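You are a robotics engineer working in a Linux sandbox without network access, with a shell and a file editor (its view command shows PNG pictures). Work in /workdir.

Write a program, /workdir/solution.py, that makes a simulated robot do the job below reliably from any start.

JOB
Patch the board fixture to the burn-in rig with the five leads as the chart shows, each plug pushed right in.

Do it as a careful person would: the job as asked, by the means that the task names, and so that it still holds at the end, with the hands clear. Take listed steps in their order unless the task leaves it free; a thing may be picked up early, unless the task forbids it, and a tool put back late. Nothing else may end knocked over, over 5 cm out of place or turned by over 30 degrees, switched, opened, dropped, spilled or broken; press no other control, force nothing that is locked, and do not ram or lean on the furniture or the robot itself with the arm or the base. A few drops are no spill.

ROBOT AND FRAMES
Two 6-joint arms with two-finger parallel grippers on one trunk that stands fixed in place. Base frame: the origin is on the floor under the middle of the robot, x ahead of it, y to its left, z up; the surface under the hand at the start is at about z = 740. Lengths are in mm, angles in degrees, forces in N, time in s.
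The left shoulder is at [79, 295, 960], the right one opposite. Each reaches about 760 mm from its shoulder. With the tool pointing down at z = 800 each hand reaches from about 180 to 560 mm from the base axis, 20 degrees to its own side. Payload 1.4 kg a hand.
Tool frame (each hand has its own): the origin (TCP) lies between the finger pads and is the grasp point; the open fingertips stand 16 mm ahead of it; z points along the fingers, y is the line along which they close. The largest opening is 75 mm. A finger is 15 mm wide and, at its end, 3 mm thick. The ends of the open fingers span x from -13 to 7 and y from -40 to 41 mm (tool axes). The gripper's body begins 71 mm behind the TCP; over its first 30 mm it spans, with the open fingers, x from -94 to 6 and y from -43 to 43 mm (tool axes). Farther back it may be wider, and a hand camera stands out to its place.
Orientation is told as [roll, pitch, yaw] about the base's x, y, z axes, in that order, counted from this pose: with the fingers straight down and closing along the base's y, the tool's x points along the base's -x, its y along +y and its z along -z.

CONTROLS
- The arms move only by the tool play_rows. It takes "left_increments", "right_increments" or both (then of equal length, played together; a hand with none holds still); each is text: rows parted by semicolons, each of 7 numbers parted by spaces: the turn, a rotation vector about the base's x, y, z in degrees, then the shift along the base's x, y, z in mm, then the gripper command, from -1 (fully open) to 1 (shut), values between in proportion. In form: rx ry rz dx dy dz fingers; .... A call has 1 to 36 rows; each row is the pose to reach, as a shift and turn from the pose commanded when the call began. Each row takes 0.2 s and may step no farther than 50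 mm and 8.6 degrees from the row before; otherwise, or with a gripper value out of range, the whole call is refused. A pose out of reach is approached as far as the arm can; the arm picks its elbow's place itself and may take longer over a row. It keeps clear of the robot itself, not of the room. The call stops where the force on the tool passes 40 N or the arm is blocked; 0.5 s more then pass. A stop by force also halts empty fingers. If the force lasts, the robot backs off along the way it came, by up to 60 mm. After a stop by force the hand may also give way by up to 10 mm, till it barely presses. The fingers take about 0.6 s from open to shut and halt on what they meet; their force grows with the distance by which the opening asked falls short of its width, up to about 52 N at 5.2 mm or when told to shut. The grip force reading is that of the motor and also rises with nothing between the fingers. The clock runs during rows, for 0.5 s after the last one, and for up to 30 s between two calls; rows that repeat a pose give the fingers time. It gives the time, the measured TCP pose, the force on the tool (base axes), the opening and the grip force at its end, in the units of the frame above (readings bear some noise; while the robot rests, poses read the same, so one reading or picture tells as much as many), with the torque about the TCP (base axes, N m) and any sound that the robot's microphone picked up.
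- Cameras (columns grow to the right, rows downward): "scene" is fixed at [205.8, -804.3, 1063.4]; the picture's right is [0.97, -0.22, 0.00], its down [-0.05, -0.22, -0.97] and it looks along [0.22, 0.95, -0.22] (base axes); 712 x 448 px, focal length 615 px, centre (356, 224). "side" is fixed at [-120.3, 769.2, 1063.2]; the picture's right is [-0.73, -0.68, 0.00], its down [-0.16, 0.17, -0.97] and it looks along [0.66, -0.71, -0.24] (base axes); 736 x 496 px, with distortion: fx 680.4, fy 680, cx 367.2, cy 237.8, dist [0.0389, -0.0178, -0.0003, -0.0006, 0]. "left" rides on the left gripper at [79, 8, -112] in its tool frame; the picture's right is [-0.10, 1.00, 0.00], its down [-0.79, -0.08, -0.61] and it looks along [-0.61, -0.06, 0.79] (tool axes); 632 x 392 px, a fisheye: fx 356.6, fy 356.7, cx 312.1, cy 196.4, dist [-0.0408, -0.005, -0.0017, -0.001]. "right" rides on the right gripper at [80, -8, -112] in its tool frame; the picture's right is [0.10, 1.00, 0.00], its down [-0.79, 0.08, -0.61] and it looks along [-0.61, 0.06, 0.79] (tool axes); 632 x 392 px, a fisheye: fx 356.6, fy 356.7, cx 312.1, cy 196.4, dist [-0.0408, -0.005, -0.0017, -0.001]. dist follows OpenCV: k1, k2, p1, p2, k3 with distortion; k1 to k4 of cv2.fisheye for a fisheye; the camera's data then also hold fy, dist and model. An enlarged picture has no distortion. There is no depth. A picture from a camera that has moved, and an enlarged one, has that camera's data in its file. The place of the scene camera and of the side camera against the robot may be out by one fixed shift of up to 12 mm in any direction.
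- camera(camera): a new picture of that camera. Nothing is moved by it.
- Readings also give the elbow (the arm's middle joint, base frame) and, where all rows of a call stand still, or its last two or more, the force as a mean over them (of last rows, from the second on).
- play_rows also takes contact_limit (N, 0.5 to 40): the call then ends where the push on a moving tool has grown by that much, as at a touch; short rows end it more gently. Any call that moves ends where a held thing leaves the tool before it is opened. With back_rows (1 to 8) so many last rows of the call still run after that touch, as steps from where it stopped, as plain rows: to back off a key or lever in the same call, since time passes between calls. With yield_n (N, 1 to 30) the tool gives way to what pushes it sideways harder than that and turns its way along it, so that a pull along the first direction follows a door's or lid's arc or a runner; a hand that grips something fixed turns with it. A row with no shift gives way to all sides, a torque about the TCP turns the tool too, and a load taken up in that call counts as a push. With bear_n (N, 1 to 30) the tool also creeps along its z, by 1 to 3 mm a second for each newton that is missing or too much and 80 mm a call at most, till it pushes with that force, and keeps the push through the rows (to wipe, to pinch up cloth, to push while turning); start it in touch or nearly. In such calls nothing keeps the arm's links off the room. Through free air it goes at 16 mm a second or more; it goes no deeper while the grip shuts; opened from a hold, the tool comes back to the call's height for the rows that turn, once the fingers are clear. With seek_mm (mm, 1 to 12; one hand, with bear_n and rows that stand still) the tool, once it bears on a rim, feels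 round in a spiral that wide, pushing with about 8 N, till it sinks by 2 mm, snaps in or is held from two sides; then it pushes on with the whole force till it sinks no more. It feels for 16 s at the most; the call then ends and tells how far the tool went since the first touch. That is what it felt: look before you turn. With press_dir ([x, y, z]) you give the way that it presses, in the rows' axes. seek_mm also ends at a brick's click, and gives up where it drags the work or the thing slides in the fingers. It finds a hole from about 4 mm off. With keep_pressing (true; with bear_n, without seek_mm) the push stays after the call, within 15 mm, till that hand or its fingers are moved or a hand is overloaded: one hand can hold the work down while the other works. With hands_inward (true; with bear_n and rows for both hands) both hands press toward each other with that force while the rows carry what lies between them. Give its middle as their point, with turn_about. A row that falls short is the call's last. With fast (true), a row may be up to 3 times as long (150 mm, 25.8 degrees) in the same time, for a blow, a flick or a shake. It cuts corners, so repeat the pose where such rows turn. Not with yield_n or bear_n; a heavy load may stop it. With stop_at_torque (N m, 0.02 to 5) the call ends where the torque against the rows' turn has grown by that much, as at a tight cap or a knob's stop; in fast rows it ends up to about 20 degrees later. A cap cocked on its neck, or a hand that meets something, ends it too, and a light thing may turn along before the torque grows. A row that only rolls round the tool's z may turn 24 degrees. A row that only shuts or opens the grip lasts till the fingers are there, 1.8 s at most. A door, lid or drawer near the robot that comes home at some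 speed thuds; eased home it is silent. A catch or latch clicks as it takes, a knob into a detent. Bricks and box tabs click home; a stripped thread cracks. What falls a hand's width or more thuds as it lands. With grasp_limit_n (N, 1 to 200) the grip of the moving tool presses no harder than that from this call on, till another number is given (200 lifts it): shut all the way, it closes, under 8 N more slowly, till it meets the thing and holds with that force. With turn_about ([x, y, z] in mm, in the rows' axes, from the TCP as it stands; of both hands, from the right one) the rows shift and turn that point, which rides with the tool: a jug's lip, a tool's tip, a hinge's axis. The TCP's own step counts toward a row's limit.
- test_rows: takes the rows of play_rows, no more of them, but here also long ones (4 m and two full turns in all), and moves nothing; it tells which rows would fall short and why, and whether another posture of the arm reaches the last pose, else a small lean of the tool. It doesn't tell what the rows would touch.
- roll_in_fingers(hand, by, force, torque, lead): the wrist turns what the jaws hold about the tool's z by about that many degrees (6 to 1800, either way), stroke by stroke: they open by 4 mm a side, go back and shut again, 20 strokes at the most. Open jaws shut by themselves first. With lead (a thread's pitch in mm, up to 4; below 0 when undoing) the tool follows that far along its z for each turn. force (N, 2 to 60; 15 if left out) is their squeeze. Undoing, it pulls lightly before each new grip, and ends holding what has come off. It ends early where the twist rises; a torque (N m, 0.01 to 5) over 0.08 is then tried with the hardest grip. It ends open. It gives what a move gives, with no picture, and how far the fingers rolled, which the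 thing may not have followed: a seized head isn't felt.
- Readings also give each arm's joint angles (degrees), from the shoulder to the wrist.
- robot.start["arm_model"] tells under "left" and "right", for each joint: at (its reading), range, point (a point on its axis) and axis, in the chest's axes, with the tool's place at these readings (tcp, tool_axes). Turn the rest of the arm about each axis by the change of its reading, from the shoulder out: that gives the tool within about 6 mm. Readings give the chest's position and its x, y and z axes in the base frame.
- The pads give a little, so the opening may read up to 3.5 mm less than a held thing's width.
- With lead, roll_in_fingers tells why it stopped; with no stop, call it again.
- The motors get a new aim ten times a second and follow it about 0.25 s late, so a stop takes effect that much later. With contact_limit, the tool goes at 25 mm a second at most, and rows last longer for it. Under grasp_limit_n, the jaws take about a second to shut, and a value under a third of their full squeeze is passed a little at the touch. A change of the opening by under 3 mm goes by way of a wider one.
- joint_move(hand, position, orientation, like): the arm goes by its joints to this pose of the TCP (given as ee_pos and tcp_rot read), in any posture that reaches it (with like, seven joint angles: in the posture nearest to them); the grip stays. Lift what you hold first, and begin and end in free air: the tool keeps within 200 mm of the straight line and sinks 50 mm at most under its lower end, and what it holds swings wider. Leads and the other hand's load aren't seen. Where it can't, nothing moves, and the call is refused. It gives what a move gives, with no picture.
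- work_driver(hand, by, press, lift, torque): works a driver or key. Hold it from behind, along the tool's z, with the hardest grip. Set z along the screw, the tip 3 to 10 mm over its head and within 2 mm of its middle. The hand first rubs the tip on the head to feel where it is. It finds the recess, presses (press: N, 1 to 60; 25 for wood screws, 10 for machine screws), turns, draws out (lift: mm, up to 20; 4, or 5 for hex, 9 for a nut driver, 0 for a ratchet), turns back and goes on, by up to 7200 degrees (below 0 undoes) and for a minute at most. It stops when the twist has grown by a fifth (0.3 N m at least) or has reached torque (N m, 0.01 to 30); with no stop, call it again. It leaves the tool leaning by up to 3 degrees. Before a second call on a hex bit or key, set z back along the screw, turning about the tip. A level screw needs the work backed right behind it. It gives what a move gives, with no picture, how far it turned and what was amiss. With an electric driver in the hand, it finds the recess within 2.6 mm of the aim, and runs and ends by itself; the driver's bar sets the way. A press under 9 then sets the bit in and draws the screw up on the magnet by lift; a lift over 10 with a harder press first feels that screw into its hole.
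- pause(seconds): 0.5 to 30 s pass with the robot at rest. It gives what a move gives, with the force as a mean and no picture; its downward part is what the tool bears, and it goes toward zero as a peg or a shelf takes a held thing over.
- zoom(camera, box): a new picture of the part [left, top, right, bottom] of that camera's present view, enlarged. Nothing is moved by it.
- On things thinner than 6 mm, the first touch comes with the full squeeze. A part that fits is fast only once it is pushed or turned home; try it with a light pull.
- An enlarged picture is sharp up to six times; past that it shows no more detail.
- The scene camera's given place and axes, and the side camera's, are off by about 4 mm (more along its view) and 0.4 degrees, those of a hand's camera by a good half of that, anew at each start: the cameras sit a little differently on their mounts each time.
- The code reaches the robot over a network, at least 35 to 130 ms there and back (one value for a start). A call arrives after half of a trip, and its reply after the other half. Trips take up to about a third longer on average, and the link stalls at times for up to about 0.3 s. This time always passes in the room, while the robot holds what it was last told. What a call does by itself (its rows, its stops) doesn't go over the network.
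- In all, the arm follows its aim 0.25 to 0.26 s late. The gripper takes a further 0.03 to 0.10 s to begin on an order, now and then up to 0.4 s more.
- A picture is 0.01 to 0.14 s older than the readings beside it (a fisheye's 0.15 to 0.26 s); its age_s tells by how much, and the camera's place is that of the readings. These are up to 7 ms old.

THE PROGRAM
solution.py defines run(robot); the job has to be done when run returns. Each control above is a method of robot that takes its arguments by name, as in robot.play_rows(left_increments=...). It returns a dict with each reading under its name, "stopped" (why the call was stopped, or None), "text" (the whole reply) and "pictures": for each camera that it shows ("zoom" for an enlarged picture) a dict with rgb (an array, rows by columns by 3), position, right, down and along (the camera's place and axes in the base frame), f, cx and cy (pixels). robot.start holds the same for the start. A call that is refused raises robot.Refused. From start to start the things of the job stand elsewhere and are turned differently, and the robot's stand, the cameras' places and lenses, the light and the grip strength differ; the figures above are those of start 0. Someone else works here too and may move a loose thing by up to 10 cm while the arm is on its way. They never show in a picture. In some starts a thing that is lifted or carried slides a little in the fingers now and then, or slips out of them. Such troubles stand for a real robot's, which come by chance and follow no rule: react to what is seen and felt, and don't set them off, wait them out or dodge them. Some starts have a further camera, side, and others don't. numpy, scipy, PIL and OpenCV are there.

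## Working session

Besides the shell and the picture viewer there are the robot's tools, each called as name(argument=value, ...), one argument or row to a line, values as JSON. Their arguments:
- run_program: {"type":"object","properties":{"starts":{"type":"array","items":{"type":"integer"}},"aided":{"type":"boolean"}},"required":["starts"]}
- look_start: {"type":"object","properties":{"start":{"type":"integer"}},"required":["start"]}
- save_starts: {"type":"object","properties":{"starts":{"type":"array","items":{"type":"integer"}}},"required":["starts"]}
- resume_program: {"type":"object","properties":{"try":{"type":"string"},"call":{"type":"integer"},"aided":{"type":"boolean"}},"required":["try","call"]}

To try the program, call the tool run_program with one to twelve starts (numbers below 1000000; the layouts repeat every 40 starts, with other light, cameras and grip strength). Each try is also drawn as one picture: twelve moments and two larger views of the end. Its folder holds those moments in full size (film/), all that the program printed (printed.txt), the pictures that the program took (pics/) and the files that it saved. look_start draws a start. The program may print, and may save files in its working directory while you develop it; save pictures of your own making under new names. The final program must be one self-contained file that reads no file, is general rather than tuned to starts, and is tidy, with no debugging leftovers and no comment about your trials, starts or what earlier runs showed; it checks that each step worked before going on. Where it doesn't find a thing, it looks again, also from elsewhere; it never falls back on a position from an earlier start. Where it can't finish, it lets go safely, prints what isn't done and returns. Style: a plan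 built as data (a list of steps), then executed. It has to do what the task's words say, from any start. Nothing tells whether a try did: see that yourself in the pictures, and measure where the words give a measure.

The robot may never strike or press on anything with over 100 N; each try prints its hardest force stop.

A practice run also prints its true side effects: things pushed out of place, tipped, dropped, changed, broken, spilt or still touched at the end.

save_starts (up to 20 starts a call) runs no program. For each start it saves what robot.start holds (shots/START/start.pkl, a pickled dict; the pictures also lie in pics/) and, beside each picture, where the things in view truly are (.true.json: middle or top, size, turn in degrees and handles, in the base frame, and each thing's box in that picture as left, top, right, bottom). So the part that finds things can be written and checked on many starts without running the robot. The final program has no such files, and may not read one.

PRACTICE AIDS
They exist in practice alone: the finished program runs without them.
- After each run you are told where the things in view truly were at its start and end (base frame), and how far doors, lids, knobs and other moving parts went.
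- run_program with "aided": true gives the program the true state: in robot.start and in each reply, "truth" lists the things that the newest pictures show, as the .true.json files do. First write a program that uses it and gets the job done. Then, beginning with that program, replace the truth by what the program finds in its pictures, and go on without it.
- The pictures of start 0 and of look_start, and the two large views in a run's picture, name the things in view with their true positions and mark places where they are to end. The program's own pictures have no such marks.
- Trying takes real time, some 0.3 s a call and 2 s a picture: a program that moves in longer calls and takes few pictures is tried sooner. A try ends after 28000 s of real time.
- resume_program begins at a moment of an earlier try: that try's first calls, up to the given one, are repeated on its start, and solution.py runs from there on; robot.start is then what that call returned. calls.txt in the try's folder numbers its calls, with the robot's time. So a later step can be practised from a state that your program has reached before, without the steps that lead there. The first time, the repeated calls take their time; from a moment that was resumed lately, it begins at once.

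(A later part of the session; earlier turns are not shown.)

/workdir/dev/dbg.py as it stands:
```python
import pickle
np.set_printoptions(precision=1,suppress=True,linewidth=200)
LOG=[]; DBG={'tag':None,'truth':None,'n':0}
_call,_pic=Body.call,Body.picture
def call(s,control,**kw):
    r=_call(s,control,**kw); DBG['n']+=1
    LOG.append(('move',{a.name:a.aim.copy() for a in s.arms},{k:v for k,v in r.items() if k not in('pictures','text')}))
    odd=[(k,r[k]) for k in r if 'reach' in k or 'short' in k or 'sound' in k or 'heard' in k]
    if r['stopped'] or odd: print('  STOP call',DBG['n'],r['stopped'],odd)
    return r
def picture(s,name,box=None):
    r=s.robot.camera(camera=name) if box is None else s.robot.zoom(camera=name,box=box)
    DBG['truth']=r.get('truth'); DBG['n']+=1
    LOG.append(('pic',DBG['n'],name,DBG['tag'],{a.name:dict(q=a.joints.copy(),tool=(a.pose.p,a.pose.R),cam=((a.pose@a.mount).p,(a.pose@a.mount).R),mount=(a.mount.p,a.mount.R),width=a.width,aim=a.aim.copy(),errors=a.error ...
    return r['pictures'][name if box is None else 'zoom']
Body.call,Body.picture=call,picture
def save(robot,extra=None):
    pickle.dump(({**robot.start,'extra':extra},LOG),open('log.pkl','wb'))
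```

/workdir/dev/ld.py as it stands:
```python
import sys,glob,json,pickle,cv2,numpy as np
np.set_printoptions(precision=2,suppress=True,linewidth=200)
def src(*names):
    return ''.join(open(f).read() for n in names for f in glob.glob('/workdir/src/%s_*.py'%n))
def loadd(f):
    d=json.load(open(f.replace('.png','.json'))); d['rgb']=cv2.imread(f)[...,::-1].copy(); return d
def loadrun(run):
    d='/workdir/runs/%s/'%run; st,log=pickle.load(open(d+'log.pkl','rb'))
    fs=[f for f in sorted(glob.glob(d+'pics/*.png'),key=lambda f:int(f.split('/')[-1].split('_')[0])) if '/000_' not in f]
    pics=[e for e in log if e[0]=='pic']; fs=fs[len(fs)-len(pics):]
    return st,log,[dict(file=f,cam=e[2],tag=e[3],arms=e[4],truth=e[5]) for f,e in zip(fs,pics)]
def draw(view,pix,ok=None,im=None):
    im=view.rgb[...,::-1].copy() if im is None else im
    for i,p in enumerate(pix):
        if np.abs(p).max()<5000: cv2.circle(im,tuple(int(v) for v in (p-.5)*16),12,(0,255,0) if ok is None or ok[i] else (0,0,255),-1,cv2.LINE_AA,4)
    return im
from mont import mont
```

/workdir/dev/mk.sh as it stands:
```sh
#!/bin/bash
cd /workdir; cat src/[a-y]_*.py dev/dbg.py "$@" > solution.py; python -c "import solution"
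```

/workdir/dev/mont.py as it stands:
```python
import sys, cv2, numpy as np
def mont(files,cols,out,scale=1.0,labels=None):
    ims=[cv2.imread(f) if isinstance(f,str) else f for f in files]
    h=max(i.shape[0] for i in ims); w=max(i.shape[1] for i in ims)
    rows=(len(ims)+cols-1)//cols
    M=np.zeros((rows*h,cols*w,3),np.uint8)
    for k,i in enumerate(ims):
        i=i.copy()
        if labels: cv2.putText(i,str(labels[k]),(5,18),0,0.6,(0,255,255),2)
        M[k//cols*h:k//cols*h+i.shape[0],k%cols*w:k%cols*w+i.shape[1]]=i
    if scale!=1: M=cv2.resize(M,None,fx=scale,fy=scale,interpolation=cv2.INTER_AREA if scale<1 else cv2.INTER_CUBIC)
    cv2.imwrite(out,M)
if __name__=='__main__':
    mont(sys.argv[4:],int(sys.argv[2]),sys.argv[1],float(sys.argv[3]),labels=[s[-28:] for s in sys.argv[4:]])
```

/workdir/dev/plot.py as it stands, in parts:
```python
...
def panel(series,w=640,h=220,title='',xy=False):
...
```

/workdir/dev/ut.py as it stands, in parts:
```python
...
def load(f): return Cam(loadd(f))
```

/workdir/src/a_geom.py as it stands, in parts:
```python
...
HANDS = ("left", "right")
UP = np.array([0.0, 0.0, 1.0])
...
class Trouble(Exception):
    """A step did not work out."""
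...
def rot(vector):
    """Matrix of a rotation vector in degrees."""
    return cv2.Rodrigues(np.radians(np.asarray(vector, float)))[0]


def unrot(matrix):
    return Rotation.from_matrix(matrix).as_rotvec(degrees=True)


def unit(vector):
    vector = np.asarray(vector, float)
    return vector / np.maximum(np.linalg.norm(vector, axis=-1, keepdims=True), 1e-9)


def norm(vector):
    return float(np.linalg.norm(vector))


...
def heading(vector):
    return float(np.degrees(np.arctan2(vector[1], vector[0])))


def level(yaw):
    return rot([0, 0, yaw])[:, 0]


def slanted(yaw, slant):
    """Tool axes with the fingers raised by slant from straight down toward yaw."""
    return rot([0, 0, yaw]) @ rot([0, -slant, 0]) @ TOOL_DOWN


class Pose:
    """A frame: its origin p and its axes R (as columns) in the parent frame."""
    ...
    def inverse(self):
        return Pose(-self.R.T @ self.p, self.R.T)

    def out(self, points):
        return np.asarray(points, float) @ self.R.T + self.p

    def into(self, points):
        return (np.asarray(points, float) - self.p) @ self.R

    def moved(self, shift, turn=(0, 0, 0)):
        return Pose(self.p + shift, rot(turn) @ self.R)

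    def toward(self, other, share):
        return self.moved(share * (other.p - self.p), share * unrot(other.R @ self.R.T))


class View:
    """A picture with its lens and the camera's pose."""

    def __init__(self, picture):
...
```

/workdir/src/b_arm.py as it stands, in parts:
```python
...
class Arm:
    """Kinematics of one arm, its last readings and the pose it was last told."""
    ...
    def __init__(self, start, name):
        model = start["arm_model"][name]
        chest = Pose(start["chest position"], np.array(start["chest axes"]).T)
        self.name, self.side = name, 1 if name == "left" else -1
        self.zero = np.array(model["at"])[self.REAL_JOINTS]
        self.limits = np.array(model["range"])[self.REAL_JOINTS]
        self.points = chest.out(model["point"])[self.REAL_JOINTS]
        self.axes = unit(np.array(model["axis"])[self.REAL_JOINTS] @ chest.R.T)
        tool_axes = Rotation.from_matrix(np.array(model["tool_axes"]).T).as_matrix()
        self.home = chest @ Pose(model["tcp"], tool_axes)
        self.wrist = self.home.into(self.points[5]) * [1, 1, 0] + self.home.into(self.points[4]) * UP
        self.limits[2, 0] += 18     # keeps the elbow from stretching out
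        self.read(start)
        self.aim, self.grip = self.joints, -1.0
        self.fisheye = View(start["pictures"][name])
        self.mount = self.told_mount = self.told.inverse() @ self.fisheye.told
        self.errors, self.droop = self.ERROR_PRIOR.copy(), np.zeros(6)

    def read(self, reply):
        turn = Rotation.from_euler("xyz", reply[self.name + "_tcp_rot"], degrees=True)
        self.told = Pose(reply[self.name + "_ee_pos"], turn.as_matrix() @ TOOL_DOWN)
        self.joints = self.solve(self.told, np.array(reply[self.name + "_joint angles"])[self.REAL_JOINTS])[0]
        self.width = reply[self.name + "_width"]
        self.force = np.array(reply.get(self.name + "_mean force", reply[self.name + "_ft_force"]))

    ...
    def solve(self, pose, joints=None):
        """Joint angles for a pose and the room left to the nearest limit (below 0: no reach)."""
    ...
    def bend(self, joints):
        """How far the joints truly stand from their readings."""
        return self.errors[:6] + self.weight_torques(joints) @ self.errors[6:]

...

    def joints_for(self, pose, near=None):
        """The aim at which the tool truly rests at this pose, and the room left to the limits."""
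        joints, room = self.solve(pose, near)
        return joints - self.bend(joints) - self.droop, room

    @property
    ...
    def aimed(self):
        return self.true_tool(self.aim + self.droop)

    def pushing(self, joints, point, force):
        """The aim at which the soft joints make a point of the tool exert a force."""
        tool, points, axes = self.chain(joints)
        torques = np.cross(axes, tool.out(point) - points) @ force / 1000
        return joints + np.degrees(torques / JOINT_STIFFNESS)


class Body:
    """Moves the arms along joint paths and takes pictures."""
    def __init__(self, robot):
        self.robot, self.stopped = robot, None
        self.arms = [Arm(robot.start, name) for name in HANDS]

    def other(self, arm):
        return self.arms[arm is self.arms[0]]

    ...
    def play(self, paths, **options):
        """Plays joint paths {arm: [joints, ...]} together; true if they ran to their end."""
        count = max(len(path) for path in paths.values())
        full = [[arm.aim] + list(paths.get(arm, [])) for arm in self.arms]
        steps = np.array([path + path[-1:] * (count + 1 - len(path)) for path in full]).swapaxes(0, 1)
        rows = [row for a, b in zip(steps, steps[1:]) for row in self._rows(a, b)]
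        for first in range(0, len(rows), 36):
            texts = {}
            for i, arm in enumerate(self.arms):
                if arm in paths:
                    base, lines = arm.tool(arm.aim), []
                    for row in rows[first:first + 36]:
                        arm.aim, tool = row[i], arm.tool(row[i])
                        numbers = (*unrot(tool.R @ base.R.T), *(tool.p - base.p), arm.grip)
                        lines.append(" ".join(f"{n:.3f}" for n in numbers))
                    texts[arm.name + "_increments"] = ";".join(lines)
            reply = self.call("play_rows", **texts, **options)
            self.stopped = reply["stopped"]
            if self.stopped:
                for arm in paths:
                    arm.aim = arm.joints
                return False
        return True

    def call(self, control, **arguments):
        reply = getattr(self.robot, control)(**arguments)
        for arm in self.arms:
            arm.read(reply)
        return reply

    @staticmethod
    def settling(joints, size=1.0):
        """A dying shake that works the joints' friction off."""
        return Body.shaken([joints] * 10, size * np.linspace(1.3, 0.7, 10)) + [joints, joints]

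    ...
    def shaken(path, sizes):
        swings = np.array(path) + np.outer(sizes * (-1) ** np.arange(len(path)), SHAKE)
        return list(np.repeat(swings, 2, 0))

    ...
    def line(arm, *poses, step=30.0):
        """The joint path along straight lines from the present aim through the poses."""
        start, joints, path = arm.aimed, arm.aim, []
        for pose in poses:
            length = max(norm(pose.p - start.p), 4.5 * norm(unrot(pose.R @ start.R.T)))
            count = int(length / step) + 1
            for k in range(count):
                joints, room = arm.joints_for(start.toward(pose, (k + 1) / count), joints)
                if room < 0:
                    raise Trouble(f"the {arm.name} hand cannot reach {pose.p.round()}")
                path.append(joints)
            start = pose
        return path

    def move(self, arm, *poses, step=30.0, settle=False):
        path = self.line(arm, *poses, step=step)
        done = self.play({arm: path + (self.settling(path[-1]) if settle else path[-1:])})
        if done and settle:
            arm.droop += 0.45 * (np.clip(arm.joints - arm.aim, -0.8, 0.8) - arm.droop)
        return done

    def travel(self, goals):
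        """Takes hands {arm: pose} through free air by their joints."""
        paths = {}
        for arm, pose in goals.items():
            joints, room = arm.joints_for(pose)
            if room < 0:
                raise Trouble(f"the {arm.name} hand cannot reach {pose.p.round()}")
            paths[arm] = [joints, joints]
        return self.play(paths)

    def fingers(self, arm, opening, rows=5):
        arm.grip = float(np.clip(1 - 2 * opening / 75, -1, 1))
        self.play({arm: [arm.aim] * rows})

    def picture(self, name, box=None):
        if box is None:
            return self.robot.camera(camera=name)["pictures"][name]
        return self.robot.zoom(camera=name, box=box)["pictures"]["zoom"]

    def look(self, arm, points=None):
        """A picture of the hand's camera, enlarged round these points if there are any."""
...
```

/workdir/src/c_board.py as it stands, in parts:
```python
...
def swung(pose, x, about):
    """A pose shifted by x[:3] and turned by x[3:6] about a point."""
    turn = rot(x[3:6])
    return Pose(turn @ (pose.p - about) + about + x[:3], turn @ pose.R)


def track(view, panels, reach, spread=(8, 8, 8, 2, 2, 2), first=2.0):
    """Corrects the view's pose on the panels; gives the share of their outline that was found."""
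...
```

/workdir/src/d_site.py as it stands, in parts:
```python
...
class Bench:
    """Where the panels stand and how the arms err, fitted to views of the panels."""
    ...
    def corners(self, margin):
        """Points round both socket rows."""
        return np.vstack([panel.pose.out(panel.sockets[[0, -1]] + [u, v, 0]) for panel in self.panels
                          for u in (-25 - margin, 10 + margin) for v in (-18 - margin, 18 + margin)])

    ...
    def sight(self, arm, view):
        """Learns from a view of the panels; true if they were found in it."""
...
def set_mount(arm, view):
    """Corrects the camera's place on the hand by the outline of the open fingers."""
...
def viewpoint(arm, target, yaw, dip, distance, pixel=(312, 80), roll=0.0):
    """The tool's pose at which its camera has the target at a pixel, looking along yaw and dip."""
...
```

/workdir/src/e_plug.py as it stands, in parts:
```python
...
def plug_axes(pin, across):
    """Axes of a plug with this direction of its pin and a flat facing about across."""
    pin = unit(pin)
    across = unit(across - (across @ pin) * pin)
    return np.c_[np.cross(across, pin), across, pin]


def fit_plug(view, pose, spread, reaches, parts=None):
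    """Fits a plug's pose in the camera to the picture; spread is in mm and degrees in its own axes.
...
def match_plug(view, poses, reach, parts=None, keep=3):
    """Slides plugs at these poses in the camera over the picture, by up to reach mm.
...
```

```bash
cd /workdir && python - <<'E'
s=open('src/b_arm.py').read()
s=s.replace('''        self.robot, self.stopped = robot, None
''','''        self.robot, self.heard = robot, ""
''')
s=s.replace('''            reply = self.call("play_rows", **texts, **options)
            self.stopped = reply["stopped"]
            if self.stopped:
                for arm in paths:
                    arm.aim = arm.joints
                return False
''','''            if self.call("play_rows", **texts, **options)["stopped"]:
                for arm in self.arms:
                    arm.aim = arm.joints
                return False
''')
s=s.replace('''            arm.read(reply)
        return reply
''','''            arm.read(reply)
        self.heard += str(reply.get("heard", ""))
        return reply
''')
s=s.replace('''    def travel(self, goals):
        """Takes hands {arm: pose} through free air by their joints."""
        paths = {}
        for arm, pose in goals.items():
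            joints, room = arm.joints_for(pose)
            if room < 0:
                raise Trouble(f"the {arm.name} hand cannot reach {pose.p.round()}")
            paths[arm] = [joints, joints]
        return self.play(paths)
''','''    def travel(self, *stations):
        """Takes the hands through free air by their joints, to each station {arm: pose} in turn."""
        paths = {arm: [arm.aim] for station in stations for arm in station}
        for station in stations + ({},):
            for arm, path in paths.items():
                path.append(arm.reach(station[arm]) if arm in station else path[-1])
        return self.play({arm: path[1:] for arm, path in paths.items()})

    def together(self, *stations, step=30.0):
        """Takes both hands along straight lines to each station {arm: pose} in turn."""
        paths, starts = {arm: [arm.aim] for arm in self.arms}, {arm: arm.aimed for arm in self.arms}
        for goals in stations:
            count = int(max(starts[arm].distance(goals[arm]) for arm in goals) / step) + 1
            for k, arm in itertools.product(range(count), self.arms):
                paths[arm].append(arm.reach(starts[arm].toward(goals[arm], (k + 1) / count), paths[arm][-1]))
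            starts = goals
        return self.play({arm: path[1:] + path[-1:] for arm, path in paths.items()})
''')
s=s.replace('''            length = max(norm(pose.p - start.p), 4.5 * norm(unrot(pose.R @ start.R.T)))
            count = int(length / step) + 1
            for k in range(count):
                joints, room = arm.joints_for(start.toward(pose, (k + 1) / count), joints)
                if room < 0:
                    raise Trouble(f"the {arm.name} hand cannot reach {pose.p.round()}")
                path.append(joints)
''','''            count = int(start.distance(pose) / step) + 1
            for k in range(count):
                joints = arm.reach(start.toward(pose, (k + 1) / count), joints)
                path.append(joints)
''')
s=s.replace('''    def joints_for(self, pose, near=None):
        """The aim at which the tool truly rests at this pose, and the room left to the limits."""
        joints, room = self.solve(pose, near)
        return joints - self.bend(joints) - self.droop, room
''','''    def room(self, pose):
        return self.solve(pose)[1]

    def reach(self, pose, near=None):
        """The aim at which the tool truly rests at this pose."""
        joints, room = self.solve(pose, near)
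        if room < 0:
            raise Trouble(f"the {self.name} hand cannot reach {pose.p.round()}")
        return joints - self.bend(joints) - self.droop
''')
s=s.replace('''        self.errors, self.droop = self.ERROR_PRIOR.copy(), np.zeros(6)
''','''        self.errors, self.droop = self.ERROR_PRIOR.copy(), np.zeros(6)
        self.plug = None    # the pose in the tool of the plug that the hand holds
''')
open('src/b_arm.py','w').write(s)
s=open('src/a_geom.py').read()
s=s.replace('''        return self.moved(share * (other.p - self.p), share * unrot(other.R @ self.R.T))
''','''        return self.moved(share * (other.p - self.p), share * unrot(other.R @ self.R.T))

    def distance(self, other):
        """The length of the way to another pose, a degree of turn counting as 4.5 mm."""
        return max(norm(other.p - self.p), 4.5 * norm(unrot(other.R @ self.R.T)))
''')
open('src/a_geom.py','w').write(s)
E
cat > dev/j2.py <<'E'
SLANT=55.0
def outward(arm,p): return heading(p-arm.points[0])
def park(arm): return Pose([230,arm.side*370,1030],slanted(0,30))
VIEWS=[(25,48,380,(312,80),0),(0,50,330,(312,80),0),(0,58,310,(312,80),-65),(10,56,310,(312,80),55),(-25,50,320,(312,80),-20),(45,48,320,(200,80),0),(15,38,320,(420,85),0)]
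def survey(b,bench):
    b.travel({a:park(a) for a in b.arms})
    for a in b.arms: set_mount(a,b.look(a)); a.grip=1
    for a in b.arms:
        for yaw,dip,dist,px,roll in VIEWS:
            known=bench.fixture.pose is not None
            pts=bench.corners(10 if sum(s[0] is a for s in bench.sightings)>1 else 30) if known else np.array([[x,y,785.] for x in(380,620) for y in(-240,270)])
            C=pts.mean(0)
            T=viewpoint(a,C,outward(a,C)+a.side*yaw,dip,dist,(312+a.side*(px[0]-312),px[1]),a.side*roll)
            if a.room(T)<3: continue
            b.travel({a:T}); DBG['tag']='survey'; ok=bench.sight(a,b.look(a,pts))
            if not ok: print('nosight',a.name,yaw)
        b.travel({a:park(a)})
    print('fix',bench.fixture.pose.p,heading(bench.fixture.pose.R[:,0]),'gap',(bench.fixture.pose.inverse()@bench.rig.pose).p)
def tplugs(c): return [np.array(t['centre']) for t in DBG['truth'] if t['name']==c+' plug']
def tnear(c,p):
    L=[t for t in DBG['truth'] or [] if t['name']==c+' plug']
    if not L: return None
    t=min(L,key=lambda t:norm(t['centre']-p)); return t['centre'],t['tilt']
def in_tool(alpha,p): return Pose(p,plug_axes(rot([0,alpha,0])[:,2],np.array([0,1.,0])))
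UPRIGHT=in_tool(SLANT,[-0.5,0,14.8])
def grasp(H,across,how=UPRIGHT): return Pose(H.p,plug_axes(H.R[:,2],across))@how.inverse()
def sink(b,a,G,step=3,size=.9):
    path=b.line(a,G,step=step); return b.play({a:b.shaken(path,size)+b.settling(path[-1],.85)[8:]})
def box(P,r): return P+np.array([[x,y,z] for x in(-r,r) for y in(-r,r) for z in (-r/3,r/3)])
def best_fit(v,poses,reach,spread,parts=None):
    m=match_plug(v,poses,reach,parts)
    fits=[(*fit_plug(v,g,spread,(1.5,1,.7,.5,.3),parts),s) for s,g in m]
    return max(fits,key=lambda f:f[1])
ENDS=['pin','relief','front','rear','tip','end']
def desc(H): return '%s a%.0f s%.0f r%.0f'%(H.p,np.degrees(np.arctan2(H.R[0,2],H.R[2,2])),np.degrees(H.R[1,2]),(np.degrees(np.arctan2(H.R[1,0],H.R[1,1]))+45)%90-45)
def pick(b,a,c,T0,which=0):
    P=[np.array(t['centre']) for t in T0 if t['name']==c+' plug']; L=[np.array(t['centre']) for t in T0 if t['name']==c+' lead'][0]
    d=np.cross(UP,P[0]-P[1]); d*=np.sign(d@(P[0]-L)); d=unit(d*[1,1,0]); p=sorted(P,key=lambda p:p[0])[which]
    H=Pose(p,plug_axes(d,UP)); G=grasp(H,np.cross(d,UP))
    a.grip=1-2*30/75
    b.travel({a:Pose([400,a.side*300,1000],slanted(0,10))},{a:G.moved([0,0,120])}); DBG['tag']=('hover',c)
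    for h,reach,turn in ((50,20,24),(17,6,6)):
        b.move(a,G.moved([0,0,h]),settle=True); v=b.look(a,box(H.p,22+reach))
        g,sh,sc=best_fit(v,[v.pose.inverse()@H.moved(0,UP*t) for t in range(-turn,turn+1,3)],reach,[5,5,5,1,3,1])
        H=v.pose@g; d=unit(H.R[:,2]*[1,1,0]); H=Pose(H.p,plug_axes(d,UP)); G=grasp(H,np.cross(d,UP)); print('hover',H.p,'%.0f %.2f %.2f'%(heading(d),sh,sc),tnear(c,p))
    sink(b,a,G.moved([0,0,-.5]))
    v=b.look(a,box(p,25)); g,sh,sc=best_fit(v,[v.pose.inverse()@H],4,[5,5,5,1,3,1])
    b.fingers(a,0)
    DBG['tag']=('held',c); v=b.look(a,box(p,25)); g,sh=fit_plug(v,g,[1,1,2,1,2,1],(2,1.5,1,.5,.3),ENDS); a.plug=a.mount@g; print('held',a.width,desc(a.plug),'%.2f'%sh)
    b.move(a,G.moved([0,0,120]))
def hang_axes(a):
    R=slanted(-115*a.side,-20); return rot(R@UPRIGHT.R[:,2]*-65*a.side)@R
def hang(b,a):
    o=b.other(a); R=hang_axes(a); o.grip=1-2*30/75
    b.travel({a:Pose([400,a.side*300,1020],slanted(0,10))},{a:Pose([380,a.side*260,1200],R),o:Pose([250,-a.side*60,960],slanted(a.side*55,SLANT))},{a:Pose([350,a.side*110,1200],R)})
def catch(b,a,c):
    o=b.other(a); top=o.pose@o.plug; P=top.out([0,0,-60])*[1,1,0]+[0,0,top.p[2]-315]; yaw=55*o.side
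    H=Pose(P,plug_axes(-UP,level(yaw+90)))
    b.move(a,grasp(H,level(yaw+90)).moved(-level(yaw)*110+UP*45)); b.call('pause',seconds=2)
    DBG['tag']=('dangle',c); b.look(a); v=b.look(a,P+[[0,0,-90],[0,0,90]]); print('pred',P,tnear(c,P)); b.picture('scene')
    T=np.array(tnear(c,P)[0])+[6,10,0]; H.p=T
    for back,up,reach,tilts,depths in ((None,0,25,range(-24,25,4),np.arange(.88,1.13,.04)),(55,25,12,(-4,0,4),(.95,1,1.05)),(25,8,6,(-3,0,3),(.97,1,1.03)),(0,0,4,(0,),(1,))):
        if back is not None:
            b.move(a,G.moved(-level(yaw)*back+UP*up),settle=True,step=15); v=b.look(a,H.out([[0,0,-32-reach],[0,0,32+reach]]))
        g=v.pose.inverse()@H; ray=unit(g.p)
        g,sh,sc=best_fit(v,[Pose(g.p*k,rot(ray*t)@g.R@rot([0,0,r])) for k in depths for t in tilts for r in ((0,22,45,67) if back!=0 else (0,))],reach,[5,5,5,4,4,10])
        H=v.pose@g; G=grasp(H,level(yaw+90)); print('seen',H.p,np.degrees(H.R[:,2])@rot([0,0,yaw]),'%.2f %.2f'%(sh,sc),'truth',tnear(c,H.p),'in',desc(a.mount@g))
    b.fingers(a,0)
    DBG['tag']=('held',c); v=b.look(a,H.out([[0,0,-36],[0,0,36]])); H=a.mount@g; H.p[1]=0; phi=max(0,np.degrees(np.arcsin(min(1,(a.width+1.05)/16.97)))-45)
    g,sh,sc=best_fit(v,[a.mount.inverse()@Pose(H.p,plug_axes(H.R[:,2]*[1,0,1],np.array([0,1.,0]))@rot([0,0,s*phi])) for s in (1,-1)],4,[3,3,3,4,3,2],ENDS)
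    a.plug=a.mount@g; print('held',a.width,desc(a.plug),'%.2f'%sh)
def upright(a,tip,yaw):
    R=slanted(yaw,SLANT); R=rot(np.degrees(np.cross(R@a.plug.R[:,2],-UP)))@R
    return Pose(tip-R@a.plug.out([0,0,26]),R)
def measure(b,a,panel,k,c,learn=0,say=''):
    S=panel.pose.out(panel.sockets[k]); H=a.pose@a.plug; side=a.pose.R[:,1]
    v=b.look(a,[H.out([0,0,-30]),S-UP*8,S+side*45,S-side*45]); own=v.pose
    for reach in (3,10):
        v.pose=own@a.slack; sh,fit=track(v,[panel],reach,(4,4,4,.5,.5,.5))
        if sh>.55: a.slack=own.inverse()@v.pose; break
    else: v.pose=own@a.slack
    g,ps=fit_plug(v,a.mount.inverse()@a.plug,[2,2,2,1.5,1.5,2],(1.5,1,.5,.3)); a.plug=a.plug.toward(a.mount@g,learn)
    H=v.pose@a.mount.inverse()@a.plug; tip=H.out([0,0,26])-S; f=rot([0,0,heading(a.pose.R[:,2])])
    print('  ',say,'tip',np.round(tip@f,1).tolist(),'tilt',(np.degrees(H.R[:,2])@f)[:2],'sh %.2f %.2f'%(sh,ps),'in',(a.mount@g).p,'F',a.force@f)
    now=a.pose; return swung(now,np.r_[-tip,np.degrees(np.cross(H.R[:,2],-UP))],(now@a.plug).out([0,0,26])),tip@f
def stroke(b,a,G,depths,forces,size=.9):
    tip=a.plug.out([0,0,26])
    path=[a.pushing(a.reach(G.moved([0,0,-d]),a.aim),tip,-UP*F) for d,F in zip(depths,forces)]
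    return b.play({a:b.shaken(path,size)+path[-1:]*2})
def seat(b,a,panel,k,c,yaw):
    a.slack=Pose([0,0,0],np.eye(3)); b.heard=''
    S=panel.pose.out(panel.sockets[k]); G=upright(a,S,yaw); DBG['tag']=('insert',c,panel.count,k); u=level(yaw)
    b.move(a,G.moved([0,0,50]),G.moved([0,0,18]),settle=True)
    G,t=measure(b,a,panel,k,c,.5,'high')
    for n,ahead in enumerate((-.7,.5,-1.9,1.7,-3.1)):
        b.move(a,G.moved([0,0,7]),settle=True); G,t=measure(b,a,panel,k,c,0,'hover')
        stroke(b,a,G.moved(u*ahead),[-5,-4,-3,-2,-1.3,-.6,0,.6,1.2,1.8,2.4,3,3.3,3.6,4,4.5,5,5.5,6],[0]*11+[1,2,3,4,5,6,7,7])
        G2,t=measure(b,a,panel,k,c,0,'try%d'%n)
        if t[2]<-2: break
    else: return False
    for F in (7,9,11):
        d=np.linspace(-t[2],16,10); stroke(b,a,G2,[*d,16,16],[F]*12); G2,t=measure(b,a,panel,k,c,0,'push%d'%F)
        if 'snap' in b.heard: break
    return 'snap' in b.heard
def release(b,a):
    b.play({a:[a.reach(a.pose,a.joints)]*3}); b.fingers(a,26); a.plug=None
    T=a.aimed.moved(-a.aimed.R[:,2]*45); b.move(a,T,step=12); DBG['tag']='after'; b.look(a); b.move(a,T.moved(-a.aimed.R[:,2]*60+UP*60)); b.look(a)
def plug_in(b,bench,c,a,kr,kf):
    o=b.other(a); F=bench.fixture.pose; y0=heading(F.R[:,0]); S=bench.rig.pose.out(bench.rig.sockets[kr]); v=F.into(S)[1]
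    ry,fy=y0-a.side*45,y0+a.side*20; W=F.out([-45,v-a.side*60,0]); y=(S[1]+W[1])/2
    b.together({h:upright(h,np.array([370,h.side*85+y/3,1000]),-30*h.side) for h in b.arms}); b.picture('scene')
    b.together({a:upright(a,S+UP*165,ry),o:upright(o,W+UP*170,fy)},{a:upright(a,S+UP*50,ry),o:upright(o,W+UP*45,fy)}); b.picture('scene')
    ok=seat(b,a,bench.rig,kr,c,ry); release(b,a); b.travel({a:park(a)}); b.picture('scene')
    b.move(o,upright(o,F.out(bench.fixture.sockets[kf]+[-45,0,50]),fy))
    ok2=seat(b,o,bench.fixture,kf,c,fy); release(b,o); b.travel({o:park(o)}); b.picture('scene'); print('DONE',c,ok,ok2)
E
cat > dev/x4.py <<'E'
def run(robot):
    b=Body(robot); bench=Bench(b); L,R=b.arms
    try:
        T0=robot.start['truth']; survey(b,bench)
        for c,A,kr,kf in (('white',R,0,1),('yellow',L,2,3),('blue',L,3,0)):
            print('LEAD',c,DBG['n']); pick(b,A,c,T0); hang(b,A); catch(b,b.other(A),c); plug_in(b,bench,c,L,kr,kf)
    finally: save(robot,[(p.pose.p,p.pose.R) for p in bench.panels])
E
dev/mk.sh dev/j2.py dev/x4.py
```

```text
(no output)
```

run_program(
  starts=[0],
  aided=true,
)

```text
start 0: the program crashed; ended at 64 s after 31 calls; force stops 0; side effects: none; picture: runs/019_start0/film.png
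truly, at the start (base frame, mm): red lead middle [262.0, -232.0, 743.0]; red plug middle [327.0, -152.0, 746.0], turned -66.0 degrees; red plug middle [288.0, -132.0, 746.0], turned -58.0 degrees; black lead middle [560.0, 399.0, 743.0]; black plug middle [537.0, 298.0, 746.0], turned -119.0 degrees; black plug middle [497.0, 317.0, 746.0], turned -109.0 degrees; yellow lead middle [214.0, 323.0, 743.0]; yellow plug middle [278.0, 242.0, 746.0], turned -52.0 degrees; yellow plug middle [238.0, 222.0, 746.0], turned -113.0 degrees; blue lead middle [415.0, 331.0, 743.0]; blue plug middle [410.0, 228.0, 746.0], turned -99.0 degrees; blue plug middle [367.0, 239.0, 746.0], turned -132.0 degrees; white lead middle [466.0, -233.0, 743.0]; white plug middle [530.0, -151.0, 746.0], turned -85.0 degrees; white plug middle [491.0, -132.0, 746.0], turned -81.0 degrees
truly, at the end (base frame, mm): red lead middle [262.0, -232.0, 743.0]; red plug middle [327.0, -152.0, 746.0], turned -66.0 degrees; red plug middle [288.0, -132.0, 746.0], turned -58.0 degrees; black lead middle [560.0, 399.0, 743.0]; black plug middle [537.0, 298.0, 746.0], turned -119.0 degrees; black plug middle [497.0, 317.0, 746.0], turned -109.0 degrees; yellow lead middle [214.0, 323.0, 743.0]; yellow plug middle [278.0, 242.0, 746.0], turned -52.0 degrees; yellow plug middle [238.0, 222.0, 746.0], turned -113.0 degrees; blue lead middle [415.0, 331.0, 743.0]; blue plug middle [410.0, 228.0, 746.0], turned -99.0 degrees; blue plug middle [367.0, 239.0, 746.0], turned -132.0 degrees; white lead middle [466.0, -233.0, 743.0]; white plug middle [530.0, -151.0, 746.0], turned -85.0 degrees; white plug middle [491.0, -132.0, 746.0], turned -81.0 degrees
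fix [410.   80.1 771. ] 1.8387651246418186 gap [101.8   0.   25.1]
LEAD white 31
Traceback (most recent call last):
  File "solution.py", line 923, in run
    print('LEAD',c,DBG['n']); pick(b,A,c,T0); hang(b,A); catch(b,b.other(A),c); plug_in(b,bench,c,L,kr,kf)
                              ~~~~^^^^^^^^^^
  File "solution.py", line 843, in pick
    b.travel({a:Pose([400,a.side*300,1000],slanted(0,10))},{a:G.moved([0,0,120])}); DBG['tag']=('hover',c)
    ~~~~~~~~^^^^^^^^^^^^^^^^^^^^^^^^^^^^^^^^^^^^^^^^^^^^^^^^^^^^^^^^^^^^^^^^^^^^^^
  File "solution.py", line 335, in travel
    path.append(arm.reach(station[arm]) if arm in station else path[-1])
                ~~~~~~~~~^^^^^^^^^^^^^^
  File "solution.py", line 235, in reach
    raise Trouble(f"the {self.name} hand cannot reach {pose.p.round()}")
<run_path>.Trouble: the right hand cannot reach [ 487. -139.  878.]
```

```bash
cd /workdir && python - <<'E'
s=open('src/b_arm.py').read()
s=s.replace('''    def reach(self, pose, near=None):
        """The aim at which the tool truly rests at this pose."""
        joints, room = self.solve(pose, near)
        if room < 0:
            raise Trouble(f"the {self.name} hand cannot reach {pose.p.round()}")
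        return joints - self.bend(joints) - self.droop
''','''    def reach(self, pose, near=None, leeway=0.0):
        """The aim at which the tool truly rests at this pose, or short of it by leeway degrees."""
        joints, room = self.solve(pose, near)
        aim = joints - self.bend(joints) - self.droop
        within = np.clip(aim, self.limits[:, 0] + 1.5, self.limits[:, 1] - 1.5)
        if room < -leeway - 3 or np.abs(aim - within).max() > leeway:
            raise Trouble(f"the {self.name} hand cannot reach {pose.p.round()}")
        return within
''')
s=s.replace("arm.reach(station[arm]) if","arm.reach(station[arm], leeway=25) if")
open('src/b_arm.py','w').write(s)
s=open('dev/j2.py').read()
s=s.replace("    b.move(a,G.moved([0,0,120]))\ndef hang_axes","    b.move(a,G.moved([0,0,40]),step=15); b.travel({a:G.moved([0,0,130])})\ndef hang_axes")
open('dev/j2.py','w').write(s)
E
dev/mk.sh dev/j2.py dev/x4.py
```

```text
(no output)
```

run_program(
  starts=[0],
  aided=true,
)

```text
start 0: the program crashed; ended at 64 s after 31 calls; force stops 0; side effects: none; picture: runs/020_start0/film.png
truly, at the start (base frame, mm): red lead middle [262.0, -232.0, 743.0]; red plug middle [327.0, -152.0, 746.0], turned -66.0 degrees; red plug middle [288.0, -132.0, 746.0], turned -58.0 degrees; black lead middle [560.0, 399.0, 743.0]; black plug middle [537.0, 298.0, 746.0], turned -119.0 degrees; black plug middle [497.0, 317.0, 746.0], turned -109.0 degrees; yellow lead middle [214.0, 323.0, 743.0]; yellow plug middle [278.0, 242.0, 746.0], turned -52.0 degrees; yellow plug middle [238.0, 222.0, 746.0], turned -113.0 degrees; blue lead middle [415.0, 331.0, 743.0]; blue plug middle [410.0, 228.0, 746.0], turned -99.0 degrees; blue plug middle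 [367.0, 239.0, 746.0], turned -132.0 degrees; white lead middle [466.0, -233.0, 743.0]; white plug middle [530.0, -151.0, 746.0], turned -85.0 degrees; white plug middle [491.0, -132.0, 746.0], turned -81.0 degrees
truly, at the end (base frame, mm): red lead middle [262.0, -232.0, 743.0]; red plug middle [327.0, -152.0, 746.0], turned -66.0 degrees; red plug middle [288.0, -132.0, 746.0], turned -58.0 degrees; black lead middle [560.0, 399.0, 743.0]; black plug middle [537.0, 298.0, 746.0], turned -119.0 degrees; black plug middle [497.0, 317.0, 746.0], turned -109.0 degrees; yellow lead middle [214.0, 323.0, 743.0]; yellow plug middle [278.0, 242.0, 746.0], turned -52.0 degrees; yellow plug middle [238.0, 222.0, 746.0], turned -113.0 degrees; blue lead middle [415.0, 331.0, 743.0]; blue plug middle [410.0, 228.0, 746.0], turned -99.0 degrees; blue plug middle [367.0, 239.0, 746.0], turned -132.0 degrees; white lead middle [466.0, -233.0, 743.0]; white plug middle [530.0, -151.0, 746.0], turned -85.0 degrees; white plug middle [491.0, -132.0, 746.0], turned -81.0 degrees
fix [409.7  79.6 770.9] 1.853034400119284 gap [101.8   0.   25.1]
LEAD white 31
Traceback (most recent call last):
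  File "solution.py", line 925, in run
    print('LEAD',c,DBG['n']); pick(b,A,c,T0); hang(b,A); catch(b,b.other(A),c); plug_in(b,bench,c,L,kr,kf)
                              ~~~~^^^^^^^^^^
  File "solution.py", line 845, in pick
    b.travel({a:Pose([400,a.side*300,1000],slanted(0,10))},{a:G.moved([0,0,120])}); DBG['tag']=('hover',c)
    ~~~~~~~~^^^^^^^^^^^^^^^^^^^^^^^^^^^^^^^^^^^^^^^^^^^^^^^^^^^^^^^^^^^^^^^^^^^^^^
  File "solution.py", line 337, in travel
    path.append(arm.reach(station[arm], leeway=25) if arm in station else path[-1])
                ~~~~~~~~~^^^^^^^^^^^^^^^^^^^^^^^^^
  File "solution.py", line 237, in reach
    raise Trouble(f"the {self.name} hand cannot reach {pose.p.round()}")
<run_path>.Trouble: the right hand cannot reach [ 487. -139.  878.]
```

```bash
cd /workdir/dev; cat > u1.py <<'E'
from ld import *
exec(src('a','b'))
res={}
for s in range(30):
    st=pickle.load(open('/workdir/shots/%d/start.pkl'%s,'rb'))
    arms=[Arm(st,n) for n in HANDS]
    T=[]
    for f in glob.glob('/workdir/shots/%d/pics/*.true.json'%s):
        for t in json.load(open(f))['things']:
            if not any(t['name']==u['name'] and t['centre']==u['centre'] for u in T): T.append(t)
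    line=''
    for c in ('red','white','yellow','blue','black'):
        P=[np.array(t['centre']) for t in T if t['name']==c+' plug']; L=[np.array(t['centre']) for t in T if t['name']==c+' lead']
        d=np.cross(UP,P[0]-P[1]); d*=np.sign(d@(P[0]-L[0])); d=unit(d*[1,1,0]); a=arms[c in('red','white')]
        best=[]
        for p in sorted(P,key=lambda p:p[0]):
            r=-99
            for rho in (0,):
                R=rot(d*rho)@slanted(heading(-d),-35); G=Pose(p-R@[0,0,15],R)
                r=max(r,min(a.solve(G)[1],a.solve(G.moved([0,0,40]))[1]))
            best.append(r)
        res[s,c]=best
        line+=' %s(%3d,%4d,%4d) %3d %3d |'%(c[:3],*min(P,key=lambda p:p[0])[:2],heading(d),*best)
    print(s,line)
for c in ('red','white','yellow','blue','black'): print(c,np.mean([v[0]>5 for k,v in res.items() if k[1]==c]),np.mean([max(v)>5 for k,v in res.items() if k[1]==c]))
E
python u1.py
```

```text
0  red(288,-132,  62) -99 -99 | whi(491,-132,  64) -99 -99 | yel(238, 222, -63)   3  14 | blu(367, 239,-104)  39  34 | bla(497, 317,-115) -18 -47 |
1  red(396,-278,  78) -99 -99 | whi(497,-325,  78) -99 -99 | yel(308, 134, -76)   3   7 | blu(471, 144, -75)   7   9 | bla(568, 132, -96)  14 -37 |
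2  red(279,-204,  84) -99 -99 | whi(443,-287, 107)  19  11 | yel(224, 171,-113)  31  41 | blu(381, 173, -88)  29  29 | bla(482, 170, -82)  19  20 |
3  red(382,-168,  71) -99 -99 | whi(517,-176, 118) -14 -49 | yel(368, 323,-115)  20  16 | blu(459, 288, -62)  17  18 | bla(673, 282, -71) -39 -79 |
4  red(351, -63, 110)  31  31 | whi(433,-134, 101)  37 -72 | yel(299, 356, -74)  47  45 | blu(373, 286, -63)  24  25 | bla(509, 364, -93)   3 -30 |
5  red(311,-212, 120)  37  34 | whi(485,-178,  93)  35 -58 | yel(296, 210, -84)  30  35 | blu(406, 223, -69)  16  17 | bla(501, 275,-111)  -2 -33 |
6  red(375,-275,  90)  45  41 | whi(490,-229,  87) -99 -99 | yel(321, 258,-132)  24  21 | blu(424, 226, -72)  19  20 | bla(553, 121, -55) -20 -16 |
7  red(378,-259, 107)  33  28 | whi(509,-187,  74) -99 -99 | yel(263, 244, -84)  27  37 | blu(410, 239,-123)  16   9 | bla(516, 226, -67)  10  11 |
8  red(429,-236,  93) -91 -76 | whi(540,-213,  80) -99 -99 | yel(356, 238, -68)  21  22 | blu(438, 244, -99)  33  27 | bla(606, 278,-123) -99 -99 |
9  red(400,-363,  84) -99 -99 | whi(375,-254, 112)  29  25 | yel(333,  99, -91)  14  16 | blu(408, 127, -91)  23  23 | bla(493, 158, -97)  35  25 |
10  red(389,-148,  58) -99 -99 | whi(484,-230, 101) -62  13 | yel(294, 290,-133)  25  23 | blu(434, 276, -61)  15  16 | bla(517, 258,-101)  11 -22 |
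11  red(264,-119,  95)  21  22 | whi(489,-155,  74) -99 -99 | yel(254, 292,-100)  43  42 | blu(404, 287, -99)  32  27 | bla(489, 314,-103)   8 -14 |
12  red(261,-165, 101)  31  40 | whi(383,-170,  78) -99 -99 | yel(270, 187, -67)   8  12 | blu(388, 210,-105)  38  33 | bla(512, 217, -82)  27  27 |
13  red(433,-172, 118)  22 -49 | whi(555,-201,  87) -99   0 | yel(281, 215, -69)  16  23 | blu(436, 199, -79)  22  23 | bla(534, 238, -76)  23  24 |
14  red(417,-236,  87) -99 -99 | whi(630,-207,  57) -99 -99 | yel(316, 199,-111)  45  41 | blu(450, 201, -84)  29  28 | bla(544, 269,-107) -27 -60 |
15  red(393,-303,  67) -99 -99 | whi(501,-339, 111) -17 -47 | yel(335,  96, -72) -11  -5 | blu(436, 129,-101)  36  35 | bla(545, 125,-105)   0 -43 |
16  red(379,-227, 113)  32  27 | whi(504,-207,  87) -99 -99 | yel(295, 207,-111)  46  43 | blu(438, 240, -79)  30  30 | bla(534, 229, -69)  13  14 |
17  red(427,-219,  76) -99 -99 | whi(539,-217,  75) -99 -99 | yel(302, 253,-108)  41  38 | blu(444, 237, -80)  31  30 | bla(545, 255,-111) -35 -68 |
18  red(360,-211, 111)  38  33 | whi(472,-172,  91) -85  31 | yel(326, 267, -72)  34  35 | blu(428, 244, -62)  10  12 | bla(545, 265,-107) -27 -60 |
19  red(285,-190, 105)  42  49 | whi(423,-226,  92) -95 -81 | yel(243, 235, -84)  22  32 | blu(350, 196,-112)  40  35 | bla(511, 255, -84)  36  27 |
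20  red(380,-231,  93)  47 -93 | whi(515,-224, 101) -46 -13 | yel(231, 219,-112)  36  44 | blu(369, 267, -87)  48  45 | bla(517, 282,-103)   4 -31 |
21  red(422,-274,  91)  39  33 | whi(537,-291, 117) -47 -78 | yel(321, 215,-100)  49  47 | blu(477, 236,-112)  12   0 | bla(558, 173, -76)  13  14 |
22  red(301,-200, 120)  40  37 | whi(481,-252, 118) -32 -22 | yel(337, 277, -61)  23  24 | blu(393, 211, -84)  32  32 | bla(537, 266, -93)  16 -22 |
23  red(384,-322, 107)  23  19 | whi(486,-311, 105)   5 -14 | yel(366,  85, -69) -15 -10 | blu(459, 151, -91)  28  28 | bla(561, 165, -72)   7   8 |
24  red(363,-227,  71) -99 -99 | whi(528,-243, 107)   0 -39 | yel(284, 209,-118)  42  40 | blu(434, 259, -72)  26  26 | bla(544, 229, -76)  22  22 |
25  red(378,-140, 125)  29  23 | whi(526,-187,  80) -99 -99 | yel(313, 248,-118)  34  31 | blu(466, 280, -84)  40  33 | bla(578, 286, -67)  17  18 |
26  red(303, -36,  71) -94 -99 | whi(415, -59,  68) -99 -99 | yel(340, 318,-117)  24  20 | blu(428, 358,-113)   6  -4 | bla(572, 318, -79)  19 -27 |
27  red(344,-181,  67) -99 -99 | whi(446,-117,  83) -99 -99 | yel(244, 238, -95)  30  39 | blu(382, 258,-122)  20  15 | bla(556, 282, -69)  20  21 |
28  red(366,-203,  82) -99 -99 | whi(588,-168, 103) -37 -79 | yel(330, 255, -86)  44  44 | blu(431, 286, -87)  40  34 | bla(510, 247, -91)  29  18 |
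29  red(419,-188,  74) -99 -99 | whi(555,-178,  72) -99 -99 | yel(310, 268, -87)  43  50 | blu(446, 325, -93)  26  18 | bla(565, 272, -88)  13 -33 |
red 0.5 0.5
white 0.16666666666666666 0.23333333333333334
yellow 0.8666666666666667 0.9333333333333333
blue 1.0 1.0
black 0.6333333333333333 0.6333333333333333
```

```bash
cd /workdir/dev; python - <<'E'
from ld import *
exec(src('a','b'))
st=pickle.load(open('/workdir/shots/0/start.pkl','rb'))
for n in HANDS:
    a=Arm(st,n); print(a.axes,a.limits.T,a.wrist)
E
```

```text
[[ 0.    0.   -1.  ]
 [ 0.23  0.97  0.  ]
 [ 0.23  0.97  0.  ]
 [ 0.23  0.97  0.  ]
 [ 0.97 -0.23  0.  ]
 [-0.   -0.    1.  ]] [[-148.  -88.   20.  -88.    2. -118.]
 [ 173.  118.  175.   88.  178.  118.]] [ -44.04    0.06 -166.31]
[[ 0.    0.    1.  ]
 [-0.72  0.69  0.  ]
 [-0.72  0.69  0.  ]
 [-0.72  0.69  0.  ]
 [-0.69 -0.72 -0.01]
 [ 0.01  0.   -1.  ]] [[-148.  -88.   20.  -88.    2. -118.]
 [ 173.  118.  175.   88.  178.  118.]] [ -44.     -0.02 -166.25]
```

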